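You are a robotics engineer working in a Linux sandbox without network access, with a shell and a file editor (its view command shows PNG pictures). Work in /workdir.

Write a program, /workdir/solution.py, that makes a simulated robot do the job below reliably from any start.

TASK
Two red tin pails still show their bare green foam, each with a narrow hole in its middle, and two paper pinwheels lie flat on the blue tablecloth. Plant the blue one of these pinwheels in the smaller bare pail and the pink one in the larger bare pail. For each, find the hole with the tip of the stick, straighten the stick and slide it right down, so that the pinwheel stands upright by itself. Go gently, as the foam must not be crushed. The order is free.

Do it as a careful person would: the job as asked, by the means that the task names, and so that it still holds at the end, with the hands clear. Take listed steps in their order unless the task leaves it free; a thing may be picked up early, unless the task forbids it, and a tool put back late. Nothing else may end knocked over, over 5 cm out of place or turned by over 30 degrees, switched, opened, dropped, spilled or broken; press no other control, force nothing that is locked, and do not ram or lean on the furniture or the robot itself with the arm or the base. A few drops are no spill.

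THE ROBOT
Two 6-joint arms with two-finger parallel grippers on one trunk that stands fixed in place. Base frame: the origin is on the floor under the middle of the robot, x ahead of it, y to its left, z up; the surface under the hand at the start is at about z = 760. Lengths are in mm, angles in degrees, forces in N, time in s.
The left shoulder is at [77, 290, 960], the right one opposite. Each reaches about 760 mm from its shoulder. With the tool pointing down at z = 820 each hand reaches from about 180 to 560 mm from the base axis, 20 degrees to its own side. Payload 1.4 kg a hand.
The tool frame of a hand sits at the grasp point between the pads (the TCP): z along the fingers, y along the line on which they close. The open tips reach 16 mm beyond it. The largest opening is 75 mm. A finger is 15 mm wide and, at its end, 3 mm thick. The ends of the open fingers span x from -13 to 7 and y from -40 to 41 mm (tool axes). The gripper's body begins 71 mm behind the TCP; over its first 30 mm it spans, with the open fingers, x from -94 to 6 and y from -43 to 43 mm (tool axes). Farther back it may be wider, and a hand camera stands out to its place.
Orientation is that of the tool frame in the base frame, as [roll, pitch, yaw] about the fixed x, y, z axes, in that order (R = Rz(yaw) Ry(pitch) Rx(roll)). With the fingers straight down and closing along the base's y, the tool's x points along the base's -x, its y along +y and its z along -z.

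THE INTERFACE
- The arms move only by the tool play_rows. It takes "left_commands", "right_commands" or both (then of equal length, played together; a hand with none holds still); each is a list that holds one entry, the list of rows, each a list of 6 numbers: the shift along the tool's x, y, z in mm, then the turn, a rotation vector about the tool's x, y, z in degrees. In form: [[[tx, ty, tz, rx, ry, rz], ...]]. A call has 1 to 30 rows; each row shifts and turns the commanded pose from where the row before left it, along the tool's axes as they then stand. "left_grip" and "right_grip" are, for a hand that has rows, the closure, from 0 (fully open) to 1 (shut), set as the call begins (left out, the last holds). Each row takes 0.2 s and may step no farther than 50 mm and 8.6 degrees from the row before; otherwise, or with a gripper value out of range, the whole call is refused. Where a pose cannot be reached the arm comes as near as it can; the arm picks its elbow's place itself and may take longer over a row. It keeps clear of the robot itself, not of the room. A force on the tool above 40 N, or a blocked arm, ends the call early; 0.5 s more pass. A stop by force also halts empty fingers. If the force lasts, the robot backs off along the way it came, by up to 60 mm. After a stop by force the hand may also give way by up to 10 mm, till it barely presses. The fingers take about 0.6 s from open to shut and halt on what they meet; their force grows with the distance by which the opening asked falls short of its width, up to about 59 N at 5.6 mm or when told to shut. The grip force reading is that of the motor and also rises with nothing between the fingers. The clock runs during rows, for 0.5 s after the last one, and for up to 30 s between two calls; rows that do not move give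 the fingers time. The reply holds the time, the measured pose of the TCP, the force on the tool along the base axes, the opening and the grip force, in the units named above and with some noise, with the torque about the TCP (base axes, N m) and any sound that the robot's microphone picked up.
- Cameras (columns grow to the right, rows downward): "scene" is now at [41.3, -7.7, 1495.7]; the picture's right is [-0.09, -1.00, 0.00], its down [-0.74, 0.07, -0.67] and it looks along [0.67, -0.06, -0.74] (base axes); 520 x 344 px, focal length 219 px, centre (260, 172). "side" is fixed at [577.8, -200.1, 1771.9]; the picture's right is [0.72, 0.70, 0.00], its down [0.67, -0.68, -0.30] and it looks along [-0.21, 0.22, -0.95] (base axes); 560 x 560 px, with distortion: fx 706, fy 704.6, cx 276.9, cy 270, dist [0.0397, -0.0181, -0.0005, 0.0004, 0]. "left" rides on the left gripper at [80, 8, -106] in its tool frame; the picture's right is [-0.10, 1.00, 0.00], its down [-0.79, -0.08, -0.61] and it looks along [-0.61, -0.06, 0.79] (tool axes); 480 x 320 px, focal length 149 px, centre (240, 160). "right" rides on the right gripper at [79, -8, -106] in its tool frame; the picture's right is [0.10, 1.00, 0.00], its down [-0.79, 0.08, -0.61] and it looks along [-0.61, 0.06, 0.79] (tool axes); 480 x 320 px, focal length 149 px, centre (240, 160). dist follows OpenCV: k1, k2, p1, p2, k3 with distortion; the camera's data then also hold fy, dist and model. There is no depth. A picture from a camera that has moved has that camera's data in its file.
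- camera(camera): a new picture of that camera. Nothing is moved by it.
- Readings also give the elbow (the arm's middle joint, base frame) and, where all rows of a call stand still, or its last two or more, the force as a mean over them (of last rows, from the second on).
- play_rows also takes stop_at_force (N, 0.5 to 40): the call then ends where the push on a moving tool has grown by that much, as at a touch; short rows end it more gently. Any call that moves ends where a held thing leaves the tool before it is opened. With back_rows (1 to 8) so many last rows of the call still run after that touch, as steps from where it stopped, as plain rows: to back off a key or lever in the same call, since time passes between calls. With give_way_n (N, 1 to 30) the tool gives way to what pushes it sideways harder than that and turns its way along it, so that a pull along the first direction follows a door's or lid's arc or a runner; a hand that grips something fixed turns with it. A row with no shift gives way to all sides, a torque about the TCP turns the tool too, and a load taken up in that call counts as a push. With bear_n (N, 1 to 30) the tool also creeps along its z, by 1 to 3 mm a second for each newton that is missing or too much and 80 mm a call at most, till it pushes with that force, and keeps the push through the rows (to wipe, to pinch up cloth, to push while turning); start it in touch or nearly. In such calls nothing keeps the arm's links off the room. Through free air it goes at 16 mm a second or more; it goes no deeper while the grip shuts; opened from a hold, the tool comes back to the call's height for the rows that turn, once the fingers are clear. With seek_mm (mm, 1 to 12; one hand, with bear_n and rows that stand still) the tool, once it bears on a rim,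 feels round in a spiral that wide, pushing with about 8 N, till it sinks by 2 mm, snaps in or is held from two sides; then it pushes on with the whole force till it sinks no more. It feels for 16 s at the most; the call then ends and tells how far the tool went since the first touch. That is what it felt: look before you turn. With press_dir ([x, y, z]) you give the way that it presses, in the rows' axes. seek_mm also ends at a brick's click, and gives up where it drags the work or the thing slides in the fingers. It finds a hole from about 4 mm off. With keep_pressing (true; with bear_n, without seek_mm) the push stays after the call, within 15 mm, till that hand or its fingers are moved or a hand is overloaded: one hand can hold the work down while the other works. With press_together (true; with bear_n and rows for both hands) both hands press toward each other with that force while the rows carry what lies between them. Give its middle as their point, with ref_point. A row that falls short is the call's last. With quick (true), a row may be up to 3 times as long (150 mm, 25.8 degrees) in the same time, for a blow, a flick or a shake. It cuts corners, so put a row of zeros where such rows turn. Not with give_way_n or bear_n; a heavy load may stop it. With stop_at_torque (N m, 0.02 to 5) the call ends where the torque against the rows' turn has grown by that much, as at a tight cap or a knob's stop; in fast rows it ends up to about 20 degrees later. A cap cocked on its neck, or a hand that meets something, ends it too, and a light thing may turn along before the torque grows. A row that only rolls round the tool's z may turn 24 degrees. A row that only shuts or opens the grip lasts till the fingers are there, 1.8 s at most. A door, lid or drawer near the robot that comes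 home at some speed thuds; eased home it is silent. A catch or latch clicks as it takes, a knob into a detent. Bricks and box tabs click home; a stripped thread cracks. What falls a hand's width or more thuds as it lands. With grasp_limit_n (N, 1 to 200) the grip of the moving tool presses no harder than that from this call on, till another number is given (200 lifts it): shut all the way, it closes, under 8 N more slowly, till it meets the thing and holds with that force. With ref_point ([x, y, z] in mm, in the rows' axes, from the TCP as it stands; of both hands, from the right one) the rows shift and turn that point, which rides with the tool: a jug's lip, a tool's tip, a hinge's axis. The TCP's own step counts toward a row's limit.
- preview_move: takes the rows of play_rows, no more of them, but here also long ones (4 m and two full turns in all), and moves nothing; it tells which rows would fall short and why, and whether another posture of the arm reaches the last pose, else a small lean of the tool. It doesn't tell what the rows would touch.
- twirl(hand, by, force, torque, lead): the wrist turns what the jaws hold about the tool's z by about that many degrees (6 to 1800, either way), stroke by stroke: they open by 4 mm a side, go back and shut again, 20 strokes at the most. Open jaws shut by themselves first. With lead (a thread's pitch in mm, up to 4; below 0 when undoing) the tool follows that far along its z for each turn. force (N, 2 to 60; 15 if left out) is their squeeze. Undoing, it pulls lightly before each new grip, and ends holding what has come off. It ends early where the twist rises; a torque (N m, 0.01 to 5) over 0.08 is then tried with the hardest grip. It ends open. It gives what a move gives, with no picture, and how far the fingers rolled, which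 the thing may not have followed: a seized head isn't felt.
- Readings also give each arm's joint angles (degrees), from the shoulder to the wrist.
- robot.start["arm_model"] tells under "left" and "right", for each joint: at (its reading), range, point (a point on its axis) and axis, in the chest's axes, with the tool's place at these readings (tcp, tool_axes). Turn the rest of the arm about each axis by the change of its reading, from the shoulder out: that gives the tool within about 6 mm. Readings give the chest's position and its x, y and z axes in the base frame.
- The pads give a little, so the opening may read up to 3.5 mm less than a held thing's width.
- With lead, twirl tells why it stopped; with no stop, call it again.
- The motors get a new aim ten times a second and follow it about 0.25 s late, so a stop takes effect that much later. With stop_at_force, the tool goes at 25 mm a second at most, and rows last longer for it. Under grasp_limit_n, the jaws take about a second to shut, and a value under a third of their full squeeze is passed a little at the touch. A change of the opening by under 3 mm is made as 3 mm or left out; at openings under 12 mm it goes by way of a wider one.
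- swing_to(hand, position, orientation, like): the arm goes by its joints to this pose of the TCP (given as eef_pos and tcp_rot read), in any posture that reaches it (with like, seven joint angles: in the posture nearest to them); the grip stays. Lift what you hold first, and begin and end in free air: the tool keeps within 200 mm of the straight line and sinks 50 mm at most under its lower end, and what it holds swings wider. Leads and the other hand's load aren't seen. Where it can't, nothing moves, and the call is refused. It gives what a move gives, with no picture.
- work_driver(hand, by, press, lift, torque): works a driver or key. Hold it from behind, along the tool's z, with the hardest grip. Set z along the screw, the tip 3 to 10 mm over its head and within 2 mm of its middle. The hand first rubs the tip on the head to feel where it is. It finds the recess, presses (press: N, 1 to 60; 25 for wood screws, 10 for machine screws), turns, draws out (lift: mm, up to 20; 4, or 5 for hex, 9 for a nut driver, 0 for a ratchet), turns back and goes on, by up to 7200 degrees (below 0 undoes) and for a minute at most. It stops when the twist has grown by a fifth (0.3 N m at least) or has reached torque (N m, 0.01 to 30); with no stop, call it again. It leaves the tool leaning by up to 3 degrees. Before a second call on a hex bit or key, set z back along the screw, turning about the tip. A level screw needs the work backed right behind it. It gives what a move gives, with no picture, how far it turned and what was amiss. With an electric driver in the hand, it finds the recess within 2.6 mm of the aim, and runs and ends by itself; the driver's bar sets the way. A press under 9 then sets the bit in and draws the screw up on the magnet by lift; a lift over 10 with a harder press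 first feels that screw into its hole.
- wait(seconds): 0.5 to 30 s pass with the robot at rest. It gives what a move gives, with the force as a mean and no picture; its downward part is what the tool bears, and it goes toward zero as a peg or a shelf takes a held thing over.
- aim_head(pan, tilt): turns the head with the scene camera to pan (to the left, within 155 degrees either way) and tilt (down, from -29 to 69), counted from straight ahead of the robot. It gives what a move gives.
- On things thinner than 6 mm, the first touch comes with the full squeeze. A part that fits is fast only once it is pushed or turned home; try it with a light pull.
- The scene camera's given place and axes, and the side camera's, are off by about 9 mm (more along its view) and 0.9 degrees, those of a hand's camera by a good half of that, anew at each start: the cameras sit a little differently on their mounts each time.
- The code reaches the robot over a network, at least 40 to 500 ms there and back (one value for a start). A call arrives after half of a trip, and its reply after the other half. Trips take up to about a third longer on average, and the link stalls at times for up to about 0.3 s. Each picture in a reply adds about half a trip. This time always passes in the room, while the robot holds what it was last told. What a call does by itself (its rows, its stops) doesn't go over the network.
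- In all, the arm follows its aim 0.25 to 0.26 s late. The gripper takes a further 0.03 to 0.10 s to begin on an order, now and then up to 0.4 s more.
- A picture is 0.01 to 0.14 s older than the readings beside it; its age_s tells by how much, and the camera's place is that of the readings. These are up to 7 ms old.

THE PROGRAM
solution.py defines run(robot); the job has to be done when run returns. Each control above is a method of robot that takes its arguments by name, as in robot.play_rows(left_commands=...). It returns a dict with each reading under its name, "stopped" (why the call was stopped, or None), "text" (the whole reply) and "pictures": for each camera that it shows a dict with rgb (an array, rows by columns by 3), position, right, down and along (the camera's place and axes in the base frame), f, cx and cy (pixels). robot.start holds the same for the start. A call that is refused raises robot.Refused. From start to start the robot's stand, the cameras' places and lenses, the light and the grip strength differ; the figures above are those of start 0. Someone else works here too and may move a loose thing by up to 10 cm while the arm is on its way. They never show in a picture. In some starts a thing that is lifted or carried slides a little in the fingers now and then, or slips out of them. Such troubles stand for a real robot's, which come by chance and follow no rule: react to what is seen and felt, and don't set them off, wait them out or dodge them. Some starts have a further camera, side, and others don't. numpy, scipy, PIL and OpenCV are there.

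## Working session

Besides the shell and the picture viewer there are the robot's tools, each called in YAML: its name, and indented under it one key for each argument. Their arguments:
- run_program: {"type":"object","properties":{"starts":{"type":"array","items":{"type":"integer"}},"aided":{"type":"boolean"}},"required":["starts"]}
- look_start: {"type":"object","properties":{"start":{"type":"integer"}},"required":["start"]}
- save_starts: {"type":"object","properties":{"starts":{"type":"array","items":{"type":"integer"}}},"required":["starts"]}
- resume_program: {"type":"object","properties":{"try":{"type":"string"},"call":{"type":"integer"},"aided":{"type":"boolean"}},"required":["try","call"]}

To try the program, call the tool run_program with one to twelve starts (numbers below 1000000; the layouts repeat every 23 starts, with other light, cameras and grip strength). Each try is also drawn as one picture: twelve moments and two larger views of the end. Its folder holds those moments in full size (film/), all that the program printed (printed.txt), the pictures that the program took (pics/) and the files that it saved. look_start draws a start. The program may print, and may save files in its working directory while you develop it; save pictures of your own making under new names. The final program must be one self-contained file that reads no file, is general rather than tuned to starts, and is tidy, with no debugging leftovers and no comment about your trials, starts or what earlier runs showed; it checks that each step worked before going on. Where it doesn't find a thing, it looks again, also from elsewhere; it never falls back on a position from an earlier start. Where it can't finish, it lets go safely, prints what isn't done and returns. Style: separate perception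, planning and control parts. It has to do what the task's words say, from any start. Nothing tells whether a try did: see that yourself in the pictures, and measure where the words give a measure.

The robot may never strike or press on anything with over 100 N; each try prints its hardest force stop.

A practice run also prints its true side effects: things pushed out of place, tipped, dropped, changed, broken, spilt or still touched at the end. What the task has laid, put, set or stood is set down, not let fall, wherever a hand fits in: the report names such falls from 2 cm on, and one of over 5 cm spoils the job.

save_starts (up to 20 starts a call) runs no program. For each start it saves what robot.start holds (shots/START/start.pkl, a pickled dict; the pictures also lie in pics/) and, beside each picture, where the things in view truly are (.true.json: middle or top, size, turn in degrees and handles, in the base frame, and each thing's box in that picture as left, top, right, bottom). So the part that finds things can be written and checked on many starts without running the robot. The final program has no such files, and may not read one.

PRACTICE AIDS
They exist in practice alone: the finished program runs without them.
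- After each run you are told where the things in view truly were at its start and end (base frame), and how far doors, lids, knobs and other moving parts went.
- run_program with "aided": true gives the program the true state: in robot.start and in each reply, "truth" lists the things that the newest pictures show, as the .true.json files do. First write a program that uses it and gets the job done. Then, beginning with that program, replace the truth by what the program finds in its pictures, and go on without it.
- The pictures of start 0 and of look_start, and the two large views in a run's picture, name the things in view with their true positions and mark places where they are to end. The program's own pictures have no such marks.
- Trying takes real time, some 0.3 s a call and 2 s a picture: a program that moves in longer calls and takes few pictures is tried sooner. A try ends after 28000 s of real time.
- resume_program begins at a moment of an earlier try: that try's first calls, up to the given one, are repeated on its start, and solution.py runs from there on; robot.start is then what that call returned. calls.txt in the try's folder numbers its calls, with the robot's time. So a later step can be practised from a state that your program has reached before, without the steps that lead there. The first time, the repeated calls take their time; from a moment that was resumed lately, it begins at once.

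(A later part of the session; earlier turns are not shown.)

run_program:
  starts: [12,13,14,15,16,17,18,19,20,21,22,8]
  aided: true

```text
start 12: the program ran to its end; ended at 1554 s after 949 calls; force stops 0; side effects: none; picture: runs/024_start12/film.png
truly, at the start (base frame, mm): small blue pinwheel middle [432.0, -240.0, 793.0], turned 5.0 degrees; medium pink pinwheel middle [485.0, 251.0, 797.0], turned -172.0 degrees; right small pinwheel vanes middle [443.0, -372.0, 790.0], turned to 7.3 degrees (shut 0.0, open 360.0); floral foam block middle [580.0, 90.0, 818.0], turned -88.0 degrees; medium tin pail middle [580.0, 90.0, 831.0], turned -90.0 degrees; floral foam block middle [600.0, -175.0, 810.0], turned -90.0 degrees; small tin pail middle [600.0, -175.0, 823.0], turned -90.0 degrees; right small pail handle middle [641.0, -175.0, 827.0], turned to -0.0 degrees (shut 0.0, open 266.0); left medium pail handle middle [628.0, 90.0, 828.0], turned to -0.0 degrees (shut 0.0, open 276.0); left medium pinwheel vanes middle [465.0, 392.0, 793.0], turned to 9.2 degrees (shut 0.0, open 360.0)
truly, at the end (base frame, mm): small blue pinwheel middle [599.0, -175.0, 930.0], turned 143.0 degrees; medium pink pinwheel middle [368.0, 189.0, 797.0], turned 157.0 degrees; left medium pinwheel vanes middle [425.0, 320.0, 793.0], turned to 26.5 degrees (shut 0.0, open 360.0)
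truly, parts that move: right small pinwheel vanes turns from 0 (shut) to 360 (open) degrees: 7.3 at the start, 1.5 to 9.7 on the way, 6.5 at the end; right small pail handle turns from 0 (shut) to 266 (open) degrees: -0 at the start, -0 to -0 on the way, -0 at the end; left medium pail handle turns from 0 (shut) to 276 (open) degrees: -0 at the start, -0 to -0 on the way, -0 at the end; left medium pinwheel vanes turns from 0 (shut) to 360 (open) degrees: 9.2 at the start, 9.2 to 29.8 on the way, 26.5 at the end
Not done: the pink pinwheel isn't known to stand in the larger pail: the pink pinwheel has slid in the fingers.
the fingers
142 TROUBLE the stick is out of sight
154 TROUBLE the right hand doesn't see the smaller pail
231 TROUBLE the pink pinwheel has slid in the fingers
365 DONE blue pinwheel True T [ -0.9 -0.1 -70. ] [0.4 0.4] m[ 599. -176. 855.] 0
417 TROUBLE the pink pinwheel has slid in the fingers
489 TROUBLE the pink pinwheel has slid in the fingers
639 TROUBLE the pink pinwheel doesn't go right down
710 TROUBLE the pink pinwheel has slid in the fingers
782 TROUBLE the pink pinwheel has slid in the fingers
852 TROUBLE the larger pail has moved
924 TROUBLE the pink pinwheel has slid in the fingers

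start 13: the program ran to its end; ended at 543 s after 341 calls; force stops 0; side effects: none; picture: runs/024_start13/film.png
truly, at the start (base frame, mm): small blue pinwheel middle [432.0, -240.0, 793.0], turned 5.0 degrees; medium pink pinwheel middle [485.0, 251.0, 797.0], turned -172.0 degrees; right small pinwheel vanes middle [443.0, -372.0, 790.0], turned to 7.3 degrees (shut 0.0, open 360.0); floral foam block middle [580.0, 90.0, 818.0], turned -88.0 degrees; medium tin pail middle [580.0, 90.0, 831.0], turned -90.0 degrees; left medium pail handle middle [628.0, 90.0, 828.0], turned to -0.0 degrees (shut 0.0, open 276.0); left medium pinwheel vanes middle [465.0, 393.0, 793.0], turned to 9.2 degrees (shut 0.0, open 360.0); side plate middle [480.0, -740.0, 770.0], turned -90.0 degrees
truly, at the end (base frame, mm): small blue pinwheel middle [602.0, -171.0, 930.0], turned 125.0 degrees; medium pink pinwheel middle [597.0, 92.0, 940.0], turned 31.0 degrees
truly, parts that move: right small pinwheel vanes turns from 0 (shut) to 360 (open) degrees: 7.3 at the start, 7.3 to 11.6 on the way, 11.6 at the end; left medium pail handle turns from 0 (shut) to 276 (open) degrees: -0 at the start, -0 to -0 on the way, -0 at the end; left medium pinwheel vanes turns from 0 (shut) to 360 (open) degrees: 9.2 at the start, -2 to 29.1 on the way, 28.7 at the end; right small pail handle turns from 0 (shut) to 266 (open) degrees: -0 at the start, -0 to -0 on the way, -0 at the end
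 48 TROUBLE the larger pail has moved
 54 TROUBLE the pink pinwheel has slid in the fingers
103 TROUBLE the fingers missed the blue pinwheel
211 DONE pink pinwheel True T [ -0.2 0.1 -87. ] [ 0.4 -0.4] m[596. 93. 872.] 0
338 DONE blue pinwheel True T [ -0.6 0.8 -70. ] [0.6 0.1] m[ 601. -172. 855.] 0

start 14: the program ran to its end; ended at 1213 s after 749 calls; force stops 0; side effects: none; picture: runs/024_start14/film.png
truly, at the start (base frame, mm): small blue pinwheel middle [432.0, -240.0, 793.0], turned 5.0 degrees; small right foam hole top [600.0, -175.0, 785.0], turned -90.0 degrees; medium pink pinwheel middle [485.0, 251.0, 797.0], turned -172.0 degrees; right small pinwheel vanes middle [443.0, -372.0, 790.0], turned to 7.3 degrees (shut 0.0, open 360.0); floral foam block middle [600.0, -175.0, 810.0], turned -90.0 degrees; small tin pail middle [600.0, -175.0, 823.0], turned -90.0 degrees; floral foam block middle [580.0, 90.0, 818.0], turned -88.0 degrees; medium tin pail middle [580.0, 90.0, 831.0], turned -90.0 degrees; right small pail handle middle [641.0, -175.0, 827.0], turned to -0.0 degrees (shut 0.0, open 266.0); left medium pail handle middle [628.0, 90.0, 828.0], turned to -0.0 degrees (shut 0.0, open 276.0); left medium pinwheel vanes middle [465.0, 392.0, 793.0], turned to 9.2 degrees (shut 0.0, open 360.0)
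truly, at the end (base frame, mm): small blue pinwheel middle [603.0, -172.0, 930.0], turned 154.0 degrees; small right foam hole top [602.0, -173.0, 785.0], turned -90.0 degrees; medium pink pinwheel middle [587.0, 89.0, 940.0], turned 46.0 degrees
truly, parts that move: right small pinwheel vanes turns from 0 (shut) to 360 (open) degrees: 7.3 at the start, 6.1 to 7.8 on the way, 7.8 at the end; right small pail handle turns from 0 (shut) to 266 (open) degrees: -0 at the start, -0 to -0 on the way, -0 at the end; left medium pail handle turns from 0 (shut) to 276 (open) degrees: -0 at the start, -0 to -0 on the way, -0 at the end; left medium pinwheel vanes turns from 0 (shut) to 360 (open) degrees: 9.2 at the start, 9.2 to 296 on the way, 291.8 at the end
 44 TROUBLE the pink pinwheel has slid in the fingers
246 DONE blue pinwheel True T [ -0.2 -0. -70. ] [0.5 0.4] m[ 602. -173. 855.] 0
293 TROUBLE the pink pinwheel has slid in the fingers
418 TROUBLE the pink pinwheel doesn't go right down
487 TROUBLE the pink pinwheel has slid in the fingers
556 TROUBLE the stick is out of sight
746 DONE pink pinwheel True T [ -1. 0.2 -87. ] [ 0.7 -0.1] m[586. 89. 872.] 0

start 15: the program ran to its end; ended at 338 s after 269 calls; force stops 0; side effects: none; picture: runs/024_start15/film.png
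truly, at the start (base frame, mm): small blue pinwheel middle [432.0, -240.0, 793.0], turned 5.0 degrees; medium pink pinwheel middle [485.0, 251.0, 797.0], turned -172.0 degrees; right small pinwheel vanes middle [443.0, -372.0, 790.0], turned to 7.3 degrees (shut 0.0, open 360.0); floral foam block middle [600.0, -175.0, 810.0], turned -90.0 degrees; small tin pail middle [600.0, -175.0, 823.0], turned -90.0 degrees; floral foam block middle [580.0, 90.0, 818.0], turned -88.0 degrees; medium tin pail middle [580.0, 90.0, 831.0], turned -90.0 degrees; right small pail handle middle [641.0, -175.0, 827.0], turned to -0.0 degrees (shut 0.0, open 266.0); left medium pinwheel vanes middle [465.0, 392.0, 793.0], turned to 9.2 degrees (shut 0.0, open 360.0); left medium pail handle middle [628.0, 90.0, 828.0], turned to -0.0 degrees (shut 0.0, open 276.0)
truly, at the end (base frame, mm): small blue pinwheel middle [602.0, -171.0, 930.0], turned 116.0 degrees; medium pink pinwheel middle [585.0, 88.0, 940.0], turned 56.0 degrees
truly, parts that move: right small pinwheel vanes turns from 0 (shut) to 360 (open) degrees: 7.3 at the start, 6.2 to 14.6 on the way, 14.6 at the end; right small pail handle turns from 0 (shut) to 266 (open) degrees: -0 at the start, -0 to -0 on the way, -0 at the end; left medium pinwheel vanes turns from 0 (shut) to 360 (open) degrees: 9.2 at the start, 9.2 to 13.3 on the way, 12.8 at the end; left medium pail handle turns from 0 (shut) to 276 (open) degrees: -0 at the start, -0 to -0 on the way, -0 at the end
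104 DONE pink pinwheel True T [ 0.2 1.7 -87. ] [ 0.3 -0.6] m[584. 88. 872.] 0
266 DONE blue pinwheel True T [ -0. -0.2 -70. ] [0.4 0.5] m[ 601. -172. 855.] 0

start 16: the program ran to its end; ended at 803 s after 416 calls; force stops 0; side effects: none; picture: runs/024_start16/film.png
truly, at the start (base frame, mm): small blue pinwheel middle [432.0, -240.0, 793.0], turned 5.0 degrees; medium pink pinwheel middle [485.0, 251.0, 797.0], turned -172.0 degrees; right small pinwheel vanes middle [443.0, -372.0, 790.0], turned to 7.3 degrees (shut 0.0, open 360.0); floral foam block middle [580.0, 90.0, 818.0], turned -88.0 degrees; medium tin pail middle [580.0, 90.0, 831.0], turned -90.0 degrees; left medium pail handle middle [628.0, 90.0, 828.0], turned to -0.0 degrees (shut 0.0, open 276.0); left medium pinwheel vanes middle [465.0, 392.0, 793.0], turned to 9.2 degrees (shut 0.0, open 360.0); side plate middle [480.0, -740.0, 770.0], turned -90.0 degrees
truly, at the end (base frame, mm): small blue pinwheel middle [603.0, -173.0, 930.0], turned 138.0 degrees; medium pink pinwheel middle [584.0, 87.0, 940.0], turned 45.0 degrees
truly, parts that move: right small pinwheel vanes turns from 0 (shut) to 360 (open) degrees: 7.3 at the start, 5.2 to 13.2 on the way, 13.2 at the end; left medium pail handle turns from 0 (shut) to 276 (open) degrees: -0 at the start, -0 to -0 on the way, -0 at the end; left medium pinwheel vanes turns from 0 (shut) to 360 (open) degrees: 9.2 at the start, 5.9 to 20.6 on the way, 15.2 at the end; right small pail handle turns from 0 (shut) to 266 (open) degrees: -0 at the start, -0 to -0 on the way, -0 at the end
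 40 TROUBLE the larger pail has moved
 61 TROUBLE the pink pinwheel has slid in the fingers
212 DONE blue pinwheel True T [ 0.4 1.5 -70. ] [ 0.2 -0.2] m[ 602. -174. 855.] 0
260 TROUBLE the pink pinwheel has slid in the fingers
413 DONE pink pinwheel True T [ -0. -0.8 -87. ] [ 0.4 -0.4] m[583. 89. 872.] 0

start 17: the program ran to its end; ended at 346 s after 193 calls; force stops 0; side effects: none; picture: runs/024_start17/film.png
truly, at the start (base frame, mm): small blue pinwheel middle [432.0, -240.0, 793.0], turned 5.0 degrees; medium pink pinwheel middle [485.0, 251.0, 797.0], turned -172.0 degrees; right small pinwheel vanes middle [443.0, -372.0, 790.0], turned to 7.3 degrees (shut 0.0, open 360.0); floral foam block middle [580.0, 90.0, 818.0], turned -88.0 degrees; medium tin pail middle [580.0, 90.0, 831.0], turned -90.0 degrees; left medium pail handle middle [628.0, 90.0, 828.0], turned to -0.0 degrees (shut 0.0, open 276.0); left medium pinwheel vanes middle [465.0, 393.0, 793.0], turned to 9.2 degrees (shut 0.0, open 360.0); side plate middle [480.0, -740.0, 770.0], turned -90.0 degrees
truly, at the end (base frame, mm): small blue pinwheel middle [600.0, -174.0, 930.0], turned 96.0 degrees; small right foam hole top [599.0, -174.0, 785.0], turned -91.0 degrees; medium pink pinwheel middle [585.0, 92.0, 940.0], turned 71.0 degrees
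truly, parts that move: right small pinwheel vanes turns from 0 (shut) to 360 (open) degrees: 7.3 at the start, 5 to 14.5 on the way, 14.4 at the end; left medium pail handle turns from 0 (shut) to 276 (open) degrees: -0 at the start, -0 to -0 on the way, -0 at the end; left medium pinwheel vanes turns from 0 (shut) to 360 (open) degrees: 9.2 at the start, 9.2 to 13.2 on the way, 12.5 at the end; right small pail handle turns from 0 (shut) to 266 (open) degrees: -0 at the start, -0 to -0 on the way, -0 at the end
100 DONE pink pinwheel True T [ -0.4 -0.2 -87. ] [ 0.5 -0.3] m[584. 93. 872.] 0
190 DONE blue pinwheel True T [ 1. 0.1 -70. ] [ 0. -0.] m[ 599. -174. 855.] 0

start 18: the program ran to its end; ended at 359 s after 205 calls; force stops 0; side effects: none; picture: runs/024_start18/film.png
truly, at the start (base frame, mm): small blue pinwheel middle [432.0, -240.0, 793.0], turned 5.0 degrees; medium pink pinwheel middle [485.0, 251.0, 797.0], turned -172.0 degrees; right small pinwheel vanes middle [443.0, -372.0, 790.0], turned to 7.3 degrees (shut 0.0, open 360.0); floral foam block middle [600.0, -175.0, 810.0], turned -90.0 degrees; small tin pail middle [600.0, -175.0, 823.0], turned -90.0 degrees; floral foam block middle [580.0, 90.0, 818.0], turned -88.0 degrees; medium tin pail middle [580.0, 90.0, 831.0], turned -90.0 degrees; right small pail handle middle [641.0, -175.0, 827.0], turned to -0.0 degrees (shut 0.0, open 266.0); left medium pail handle middle [628.0, 90.0, 828.0], turned to -0.0 degrees (shut 0.0, open 276.0); left medium pinwheel vanes middle [465.0, 392.0, 793.0], turned to 9.2 degrees (shut 0.0, open 360.0)
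truly, at the end (base frame, mm): small blue pinwheel middle [598.0, -174.0, 930.0], turned 139.0 degrees; medium pink pinwheel middle [586.0, 92.0, 940.0], turned 67.0 degrees
truly, parts that move: right small pinwheel vanes turns from 0 (shut) to 360 (open) degrees: 7.3 at the start, 5.4 to 8 on the way, 6 at the end; right small pail handle turns from 0 (shut) to 266 (open) degrees: -0 at the start, -0 to -0 on the way, -0 at the end; left medium pail handle turns from 0 (shut) to 276 (open) degrees: -0 at the start, -0 to -0 on the way, -0 at the end; left medium pinwheel vanes turns from 0 (shut) to 360 (open) degrees: 9.2 at the start, 9.2 to 16 on the way, 15.5 at the end
104 DONE pink pinwheel True T [ 1.3 1.7 -87. ] [-0.1 -0.3] m[585. 91. 872.] 0
202 DONE blue pinwheel True T [ -0.6 -0.4 -70. ] [0.2 0.6] m[ 598. -175. 855.] 0

start 19: the program ran to its end; ended at 419 s after 331 calls; force stops 0; side effects: none; picture: runs/024_start19/film.png
truly, at the start (base frame, mm): small blue pinwheel middle [432.0, -240.0, 793.0], turned 5.0 degrees; medium pink pinwheel middle [485.0, 251.0, 797.0], turned -172.0 degrees; right small pinwheel vanes middle [443.0, -372.0, 790.0], turned to 7.3 degrees (shut 0.0, open 360.0); floral foam block middle [580.0, 90.0, 818.0], turned -88.0 degrees; medium tin pail middle [580.0, 90.0, 831.0], turned -90.0 degrees; left medium pinwheel vanes middle [465.0, 392.0, 793.0], turned to 9.2 degrees (shut 0.0, open 360.0); left medium pail handle middle [628.0, 90.0, 828.0], turned to -0.0 degrees (shut 0.0, open 276.0); side plate middle [480.0, -740.0, 770.0], turned -90.0 degrees
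truly, at the end (base frame, mm): small blue pinwheel middle [603.0, -170.0, 930.0], turned 139.0 degrees; medium pink pinwheel middle [591.0, 90.0, 940.0], turned 69.0 degrees
truly, parts that move: right small pinwheel vanes turns from 0 (shut) to 360 (open) degrees: 7.3 at the start, 6.3 to 11.2 on the way, 11.2 at the end; left medium pinwheel vanes turns from 0 (shut) to 360 (open) degrees: 9.2 at the start, 9.2 to 15.9 on the way, 15.7 at the end; left medium pail handle turns from 0 (shut) to 276 (open) degrees: -0 at the start, -0 to -0 on the way, -0 at the end; right small pail handle turns from 0 (shut) to 266 (open) degrees: -0 at the start, -0 to -0 on the way, -0 at the end
103 DONE pink pinwheel True T [ 0.8 1.3 -87. ] [ 0.4 -0.5] m[589. 90. 872.] 0
328 DONE blue pinwheel True T [ -0.1 -0.9 -70. ] [0.5 0.4] m[ 602. -170. 855.] 0

start 20: the program ran to its end; ended at 383 s after 324 calls; force stops 0; side effects: none; picture: runs/024_start20/film.png
truly, at the start (base frame, mm): small blue pinwheel middle [432.0, -240.0, 793.0], turned 5.0 degrees; medium pink pinwheel middle [485.0, 251.0, 797.0], turned -172.0 degrees; right small pinwheel vanes middle [443.0, -372.0, 790.0], turned to 7.3 degrees (shut 0.0, open 360.0); floral foam block middle [600.0, -175.0, 810.0], turned -90.0 degrees; small tin pail middle [600.0, -175.0, 823.0], turned -90.0 degrees; floral foam block middle [580.0, 90.0, 818.0], turned -88.0 degrees; medium tin pail middle [580.0, 90.0, 831.0], turned -90.0 degrees; right small pail handle middle [641.0, -175.0, 827.0], turned to -0.0 degrees (shut 0.0, open 266.0); left medium pail handle middle [628.0, 90.0, 828.0], turned to -0.0 degrees (shut 0.0, open 276.0); left medium pinwheel vanes middle [465.0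, 392.0, 793.0], turned to 9.2 degrees (shut 0.0, open 360.0)
truly, at the end (base frame, mm): small blue pinwheel middle [606.0, -169.0, 930.0], turned 141.0 degrees; medium pink pinwheel middle [582.0, 92.0, 940.0], turned 58.0 degrees
truly, parts that move: right small pinwheel vanes turns from 0 (shut) to 360 (open) degrees: 7.3 at the start, 5.3 to 10.5 on the way, 10.4 at the end; right small pail handle turns from 0 (shut) to 266 (open) degrees: -0 at the start, -0 to -0 on the way, -0 at the end; left medium pail handle turns from 0 (shut) to 276 (open) degrees: -0 at the start, -0 to -0 on the way, -0 at the end; left medium pinwheel vanes turns from 0 (shut) to 360 (open) degrees: 9.2 at the start, 8.3 to 9.2 on the way, 8.3 at the end
 99 DONE pink pinwheel True T [ -0.4 0.6 -87. ] [ 0.5 -0.2] m[581. 92. 872.] 0
321 DONE blue pinwheel True T [ 0.3 -1.4 -70. ] [0.7 0.9] m[ 604. -170. 855.] 0

start 21: the program ran to its end; ended at 580 s after 353 calls; force stops 0; side effects: none; picture: runs/024_start21/film.png
truly, at the start (base frame, mm): small blue pinwheel middle [432.0, -240.0, 793.0], turned 5.0 degrees; small right foam hole top [600.0, -175.0, 785.0], turned -90.0 degrees; medium pink pinwheel middle [485.0, 251.0, 797.0], turned -172.0 degrees; right small pinwheel vanes middle [443.0, -372.0, 790.0], turned to 7.3 degrees (shut 0.0, open 360.0); floral foam block middle [580.0, 90.0, 818.0], turned -88.0 degrees; medium tin pail middle [580.0, 90.0, 831.0], turned -90.0 degrees; left medium pail handle middle [628.0, 90.0, 828.0], turned to -0.0 degrees (shut 0.0, open 276.0); side plate middle [480.0, -740.0, 770.0], turned -90.0 degrees; left medium pinwheel vanes middle [465.0, 392.0, 793.0], turned to 9.2 degrees (shut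 0.0, open 360.0)
truly, at the end (base frame, mm): small blue pinwheel middle [601.0, -172.0, 930.0], turned 133.0 degrees; small right foam hole top [600.0, -173.0, 785.0], turned -92.0 degrees; medium pink pinwheel middle [587.0, 91.0, 940.0], turned 46.0 degrees
truly, parts that move: right small pinwheel vanes turns from 0 (shut) to 360 (open) degrees: 7.3 at the start, 2.3 to 8.3 on the way, 5 at the end; left medium pail handle turns from 0 (shut) to 276 (open) degrees: -0 at the start, -0 to -0 on the way, -0 at the end; left medium pinwheel vanes turns from 0 (shut) to 360 (open) degrees: 9.2 at the start, 7.8 to 21.5 on the way, 21 at the end; right small pail handle turns from 0 (shut) to 266 (open) degrees: -0 at the start, -0 to -0 on the way, -0 at the end
 50 TROUBLE the larger pail has moved
 55 TROUBLE the pink pinwheel has slid in the fingers
 74 TROUBLE the left arm was stopped: out of reach
122 TROUBLE the smaller pail has moved
253 DONE pink pinwheel True T [ 0.1 0.3 -87. ] [ 0.3 -0.5] m[586. 92. 872.] 0
350 DONE blue pinwheel True T [ -0.3 -1.9 -70. ] [0.5 1.1] m[ 600. -173. 855.] 0

start 22: the program ran to its end; ended at 290 s after 196 calls; force stops 0; side effects: none; picture: runs/024_start22/film.png
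truly, at the start (base frame, mm): small blue pinwheel middle [432.0, -240.0, 793.0], turned 5.0 degrees; medium pink pinwheel middle [485.0, 251.0, 797.0], turned -172.0 degrees; medium left foam hole top [580.0, 90.0, 785.0], turned -88.0 degrees; floral foam block middle [580.0, 90.0, 818.0], turned -88.0 degrees; medium tin pail middle [580.0, 90.0, 831.0], turned -90.0 degrees; right small pinwheel vanes middle [443.0, -372.0, 790.0], turned to 7.3 degrees (shut 0.0, open 360.0); floral foam block middle [600.0, -175.0, 810.0], turned -90.0 degrees; small tin pail middle [600.0, -175.0, 823.0], turned -90.0 degrees; left medium pinwheel vanes middle [465.0, 392.0, 793.0], turned to 9.2 degrees (shut 0.0, open 360.0); left medium pail handle middle [628.0, 90.0, 828.0], turned to -0.0 degrees (shut 0.0, open 276.0); right small pail handle middle [641.0, -175.0, 827.0], turned to -0.0 degrees (shut 0.0, open 266.0)
truly, at the end (base frame, mm): small blue pinwheel middle [603.0, -174.0, 930.0], turned 138.0 degrees; medium pink pinwheel middle [582.0, 91.0, 940.0], turned 57.0 degrees; medium left foam hole top [581.0, 91.0, 785.0], turned -88.0 degrees
truly, parts that move: right small pinwheel vanes turns from 0 (shut) to 360 (open) degrees: 7.3 at the start, 5.6 to 10.1 on the way, 10.1 at the end; left medium pinwheel vanes turns from 0 (shut) to 360 (open) degrees: 9.2 at the start, 9.2 to 14.8 on the way, 14.1 at the end; left medium pail handle turns from 0 (shut) to 276 (open) degrees: -0 at the start, -0 to -0 on the way, -0 at the end; right small pail handle turns from 0 (shut) to 266 (open) degrees: -0 at the start, -0 to -0 on the way, -0 at the end
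101 DONE pink pinwheel True T [ -0.4 0.7 -87. ] [ 0.5 -0.3] m[581. 91. 872.] 0
193 DONE blue pinwheel True T [ 1. -1. -70.] [0.4 0.4] m[ 601. -174. 855.] 0

start 8: the program ran to its end; ended at 1712 s after 907 calls; force stops 0; side effects: none; picture: runs/024_start8/film.png
truly, at the start (base frame, mm): small blue pinwheel middle [432.0, -240.0, 793.0], turned 5.0 degrees; medium pink pinwheel middle [485.0, 251.0, 797.0], turned -172.0 degrees; right small pinwheel vanes middle [443.0, -372.0, 790.0], turned to 7.3 degrees (shut 0.0, open 360.0); floral foam block middle [580.0, 90.0, 818.0], turned -88.0 degrees; medium tin pail middle [580.0, 90.0, 831.0], turned -90.0 degrees; left medium pail handle middle [628.0, 90.0, 828.0], turned to -0.0 degrees (shut 0.0, open 276.0); left medium pinwheel vanes middle [465.0, 392.0, 793.0], turned to 9.2 degrees (shut 0.0, open 360.0); side plate middle [480.0, -740.0, 770.0], turned -90.0 degrees
truly, at the end (base frame, mm): small blue pinwheel middle [606.0, -171.0, 930.0], turned 129.0 degrees; medium pink pinwheel middle [430.0, 278.0, 797.0], turned -179.0 degrees; left medium pinwheel vanes middle [428.0, 421.0, 793.0], turned to 20.0 degrees (shut 0.0, open 360.0); side plate middle [480.0, -740.0, 770.0], turned -90.0 degrees
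truly, parts that move: right small pinwheel vanes turns from 0 (shut) to 360 (open) degrees: 7.3 at the start, 7.1 to 11.4 on the way, 11.4 at the end; left medium pail handle turns from 0 (shut) to 276 (open) degrees: -0 at the start, -0 to -0 on the way, -0 at the end; left medium pinwheel vanes turns from 0 (shut) to 360 (open) degrees: 9.2 at the start, 9.2 to 21.7 on the way, 20 at the end; right small pail handle turns from 0 (shut) to 266 (open) degrees: -0 at the start, -0 to -0 on the way, -0 at the end
Not done: the pink pinwheel isn't known to stand in the larger pail: the pink pinwheel has slid in the fingers.
eel True T [ -0.7 0.7 -70. ] [0.7 0.1] m[ 605. -172. 855.] 0
282 TROUBLE the pink pinwheel has slid in the fingers
347 TROUBLE the pink pinwheel has slid in the fingers
414 TROUBLE the pink pinwheel has slid in the fingers
480 TROUBLE the pink pinwheel has slid in the fingers
552 TROUBLE the pink pinwheel has slid in the fingers
619 TROUBLE the pink pinwheel has slid in the fingers
684 TROUBLE the pink pinwheel has slid in the fingers
752 TROUBLE the pink pinwheel has slid in the fingers
818 TROUBLE the pink pinwheel has slid in the fingers
883 TROUBLE the pink pinwheel has slid in the fingers
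```

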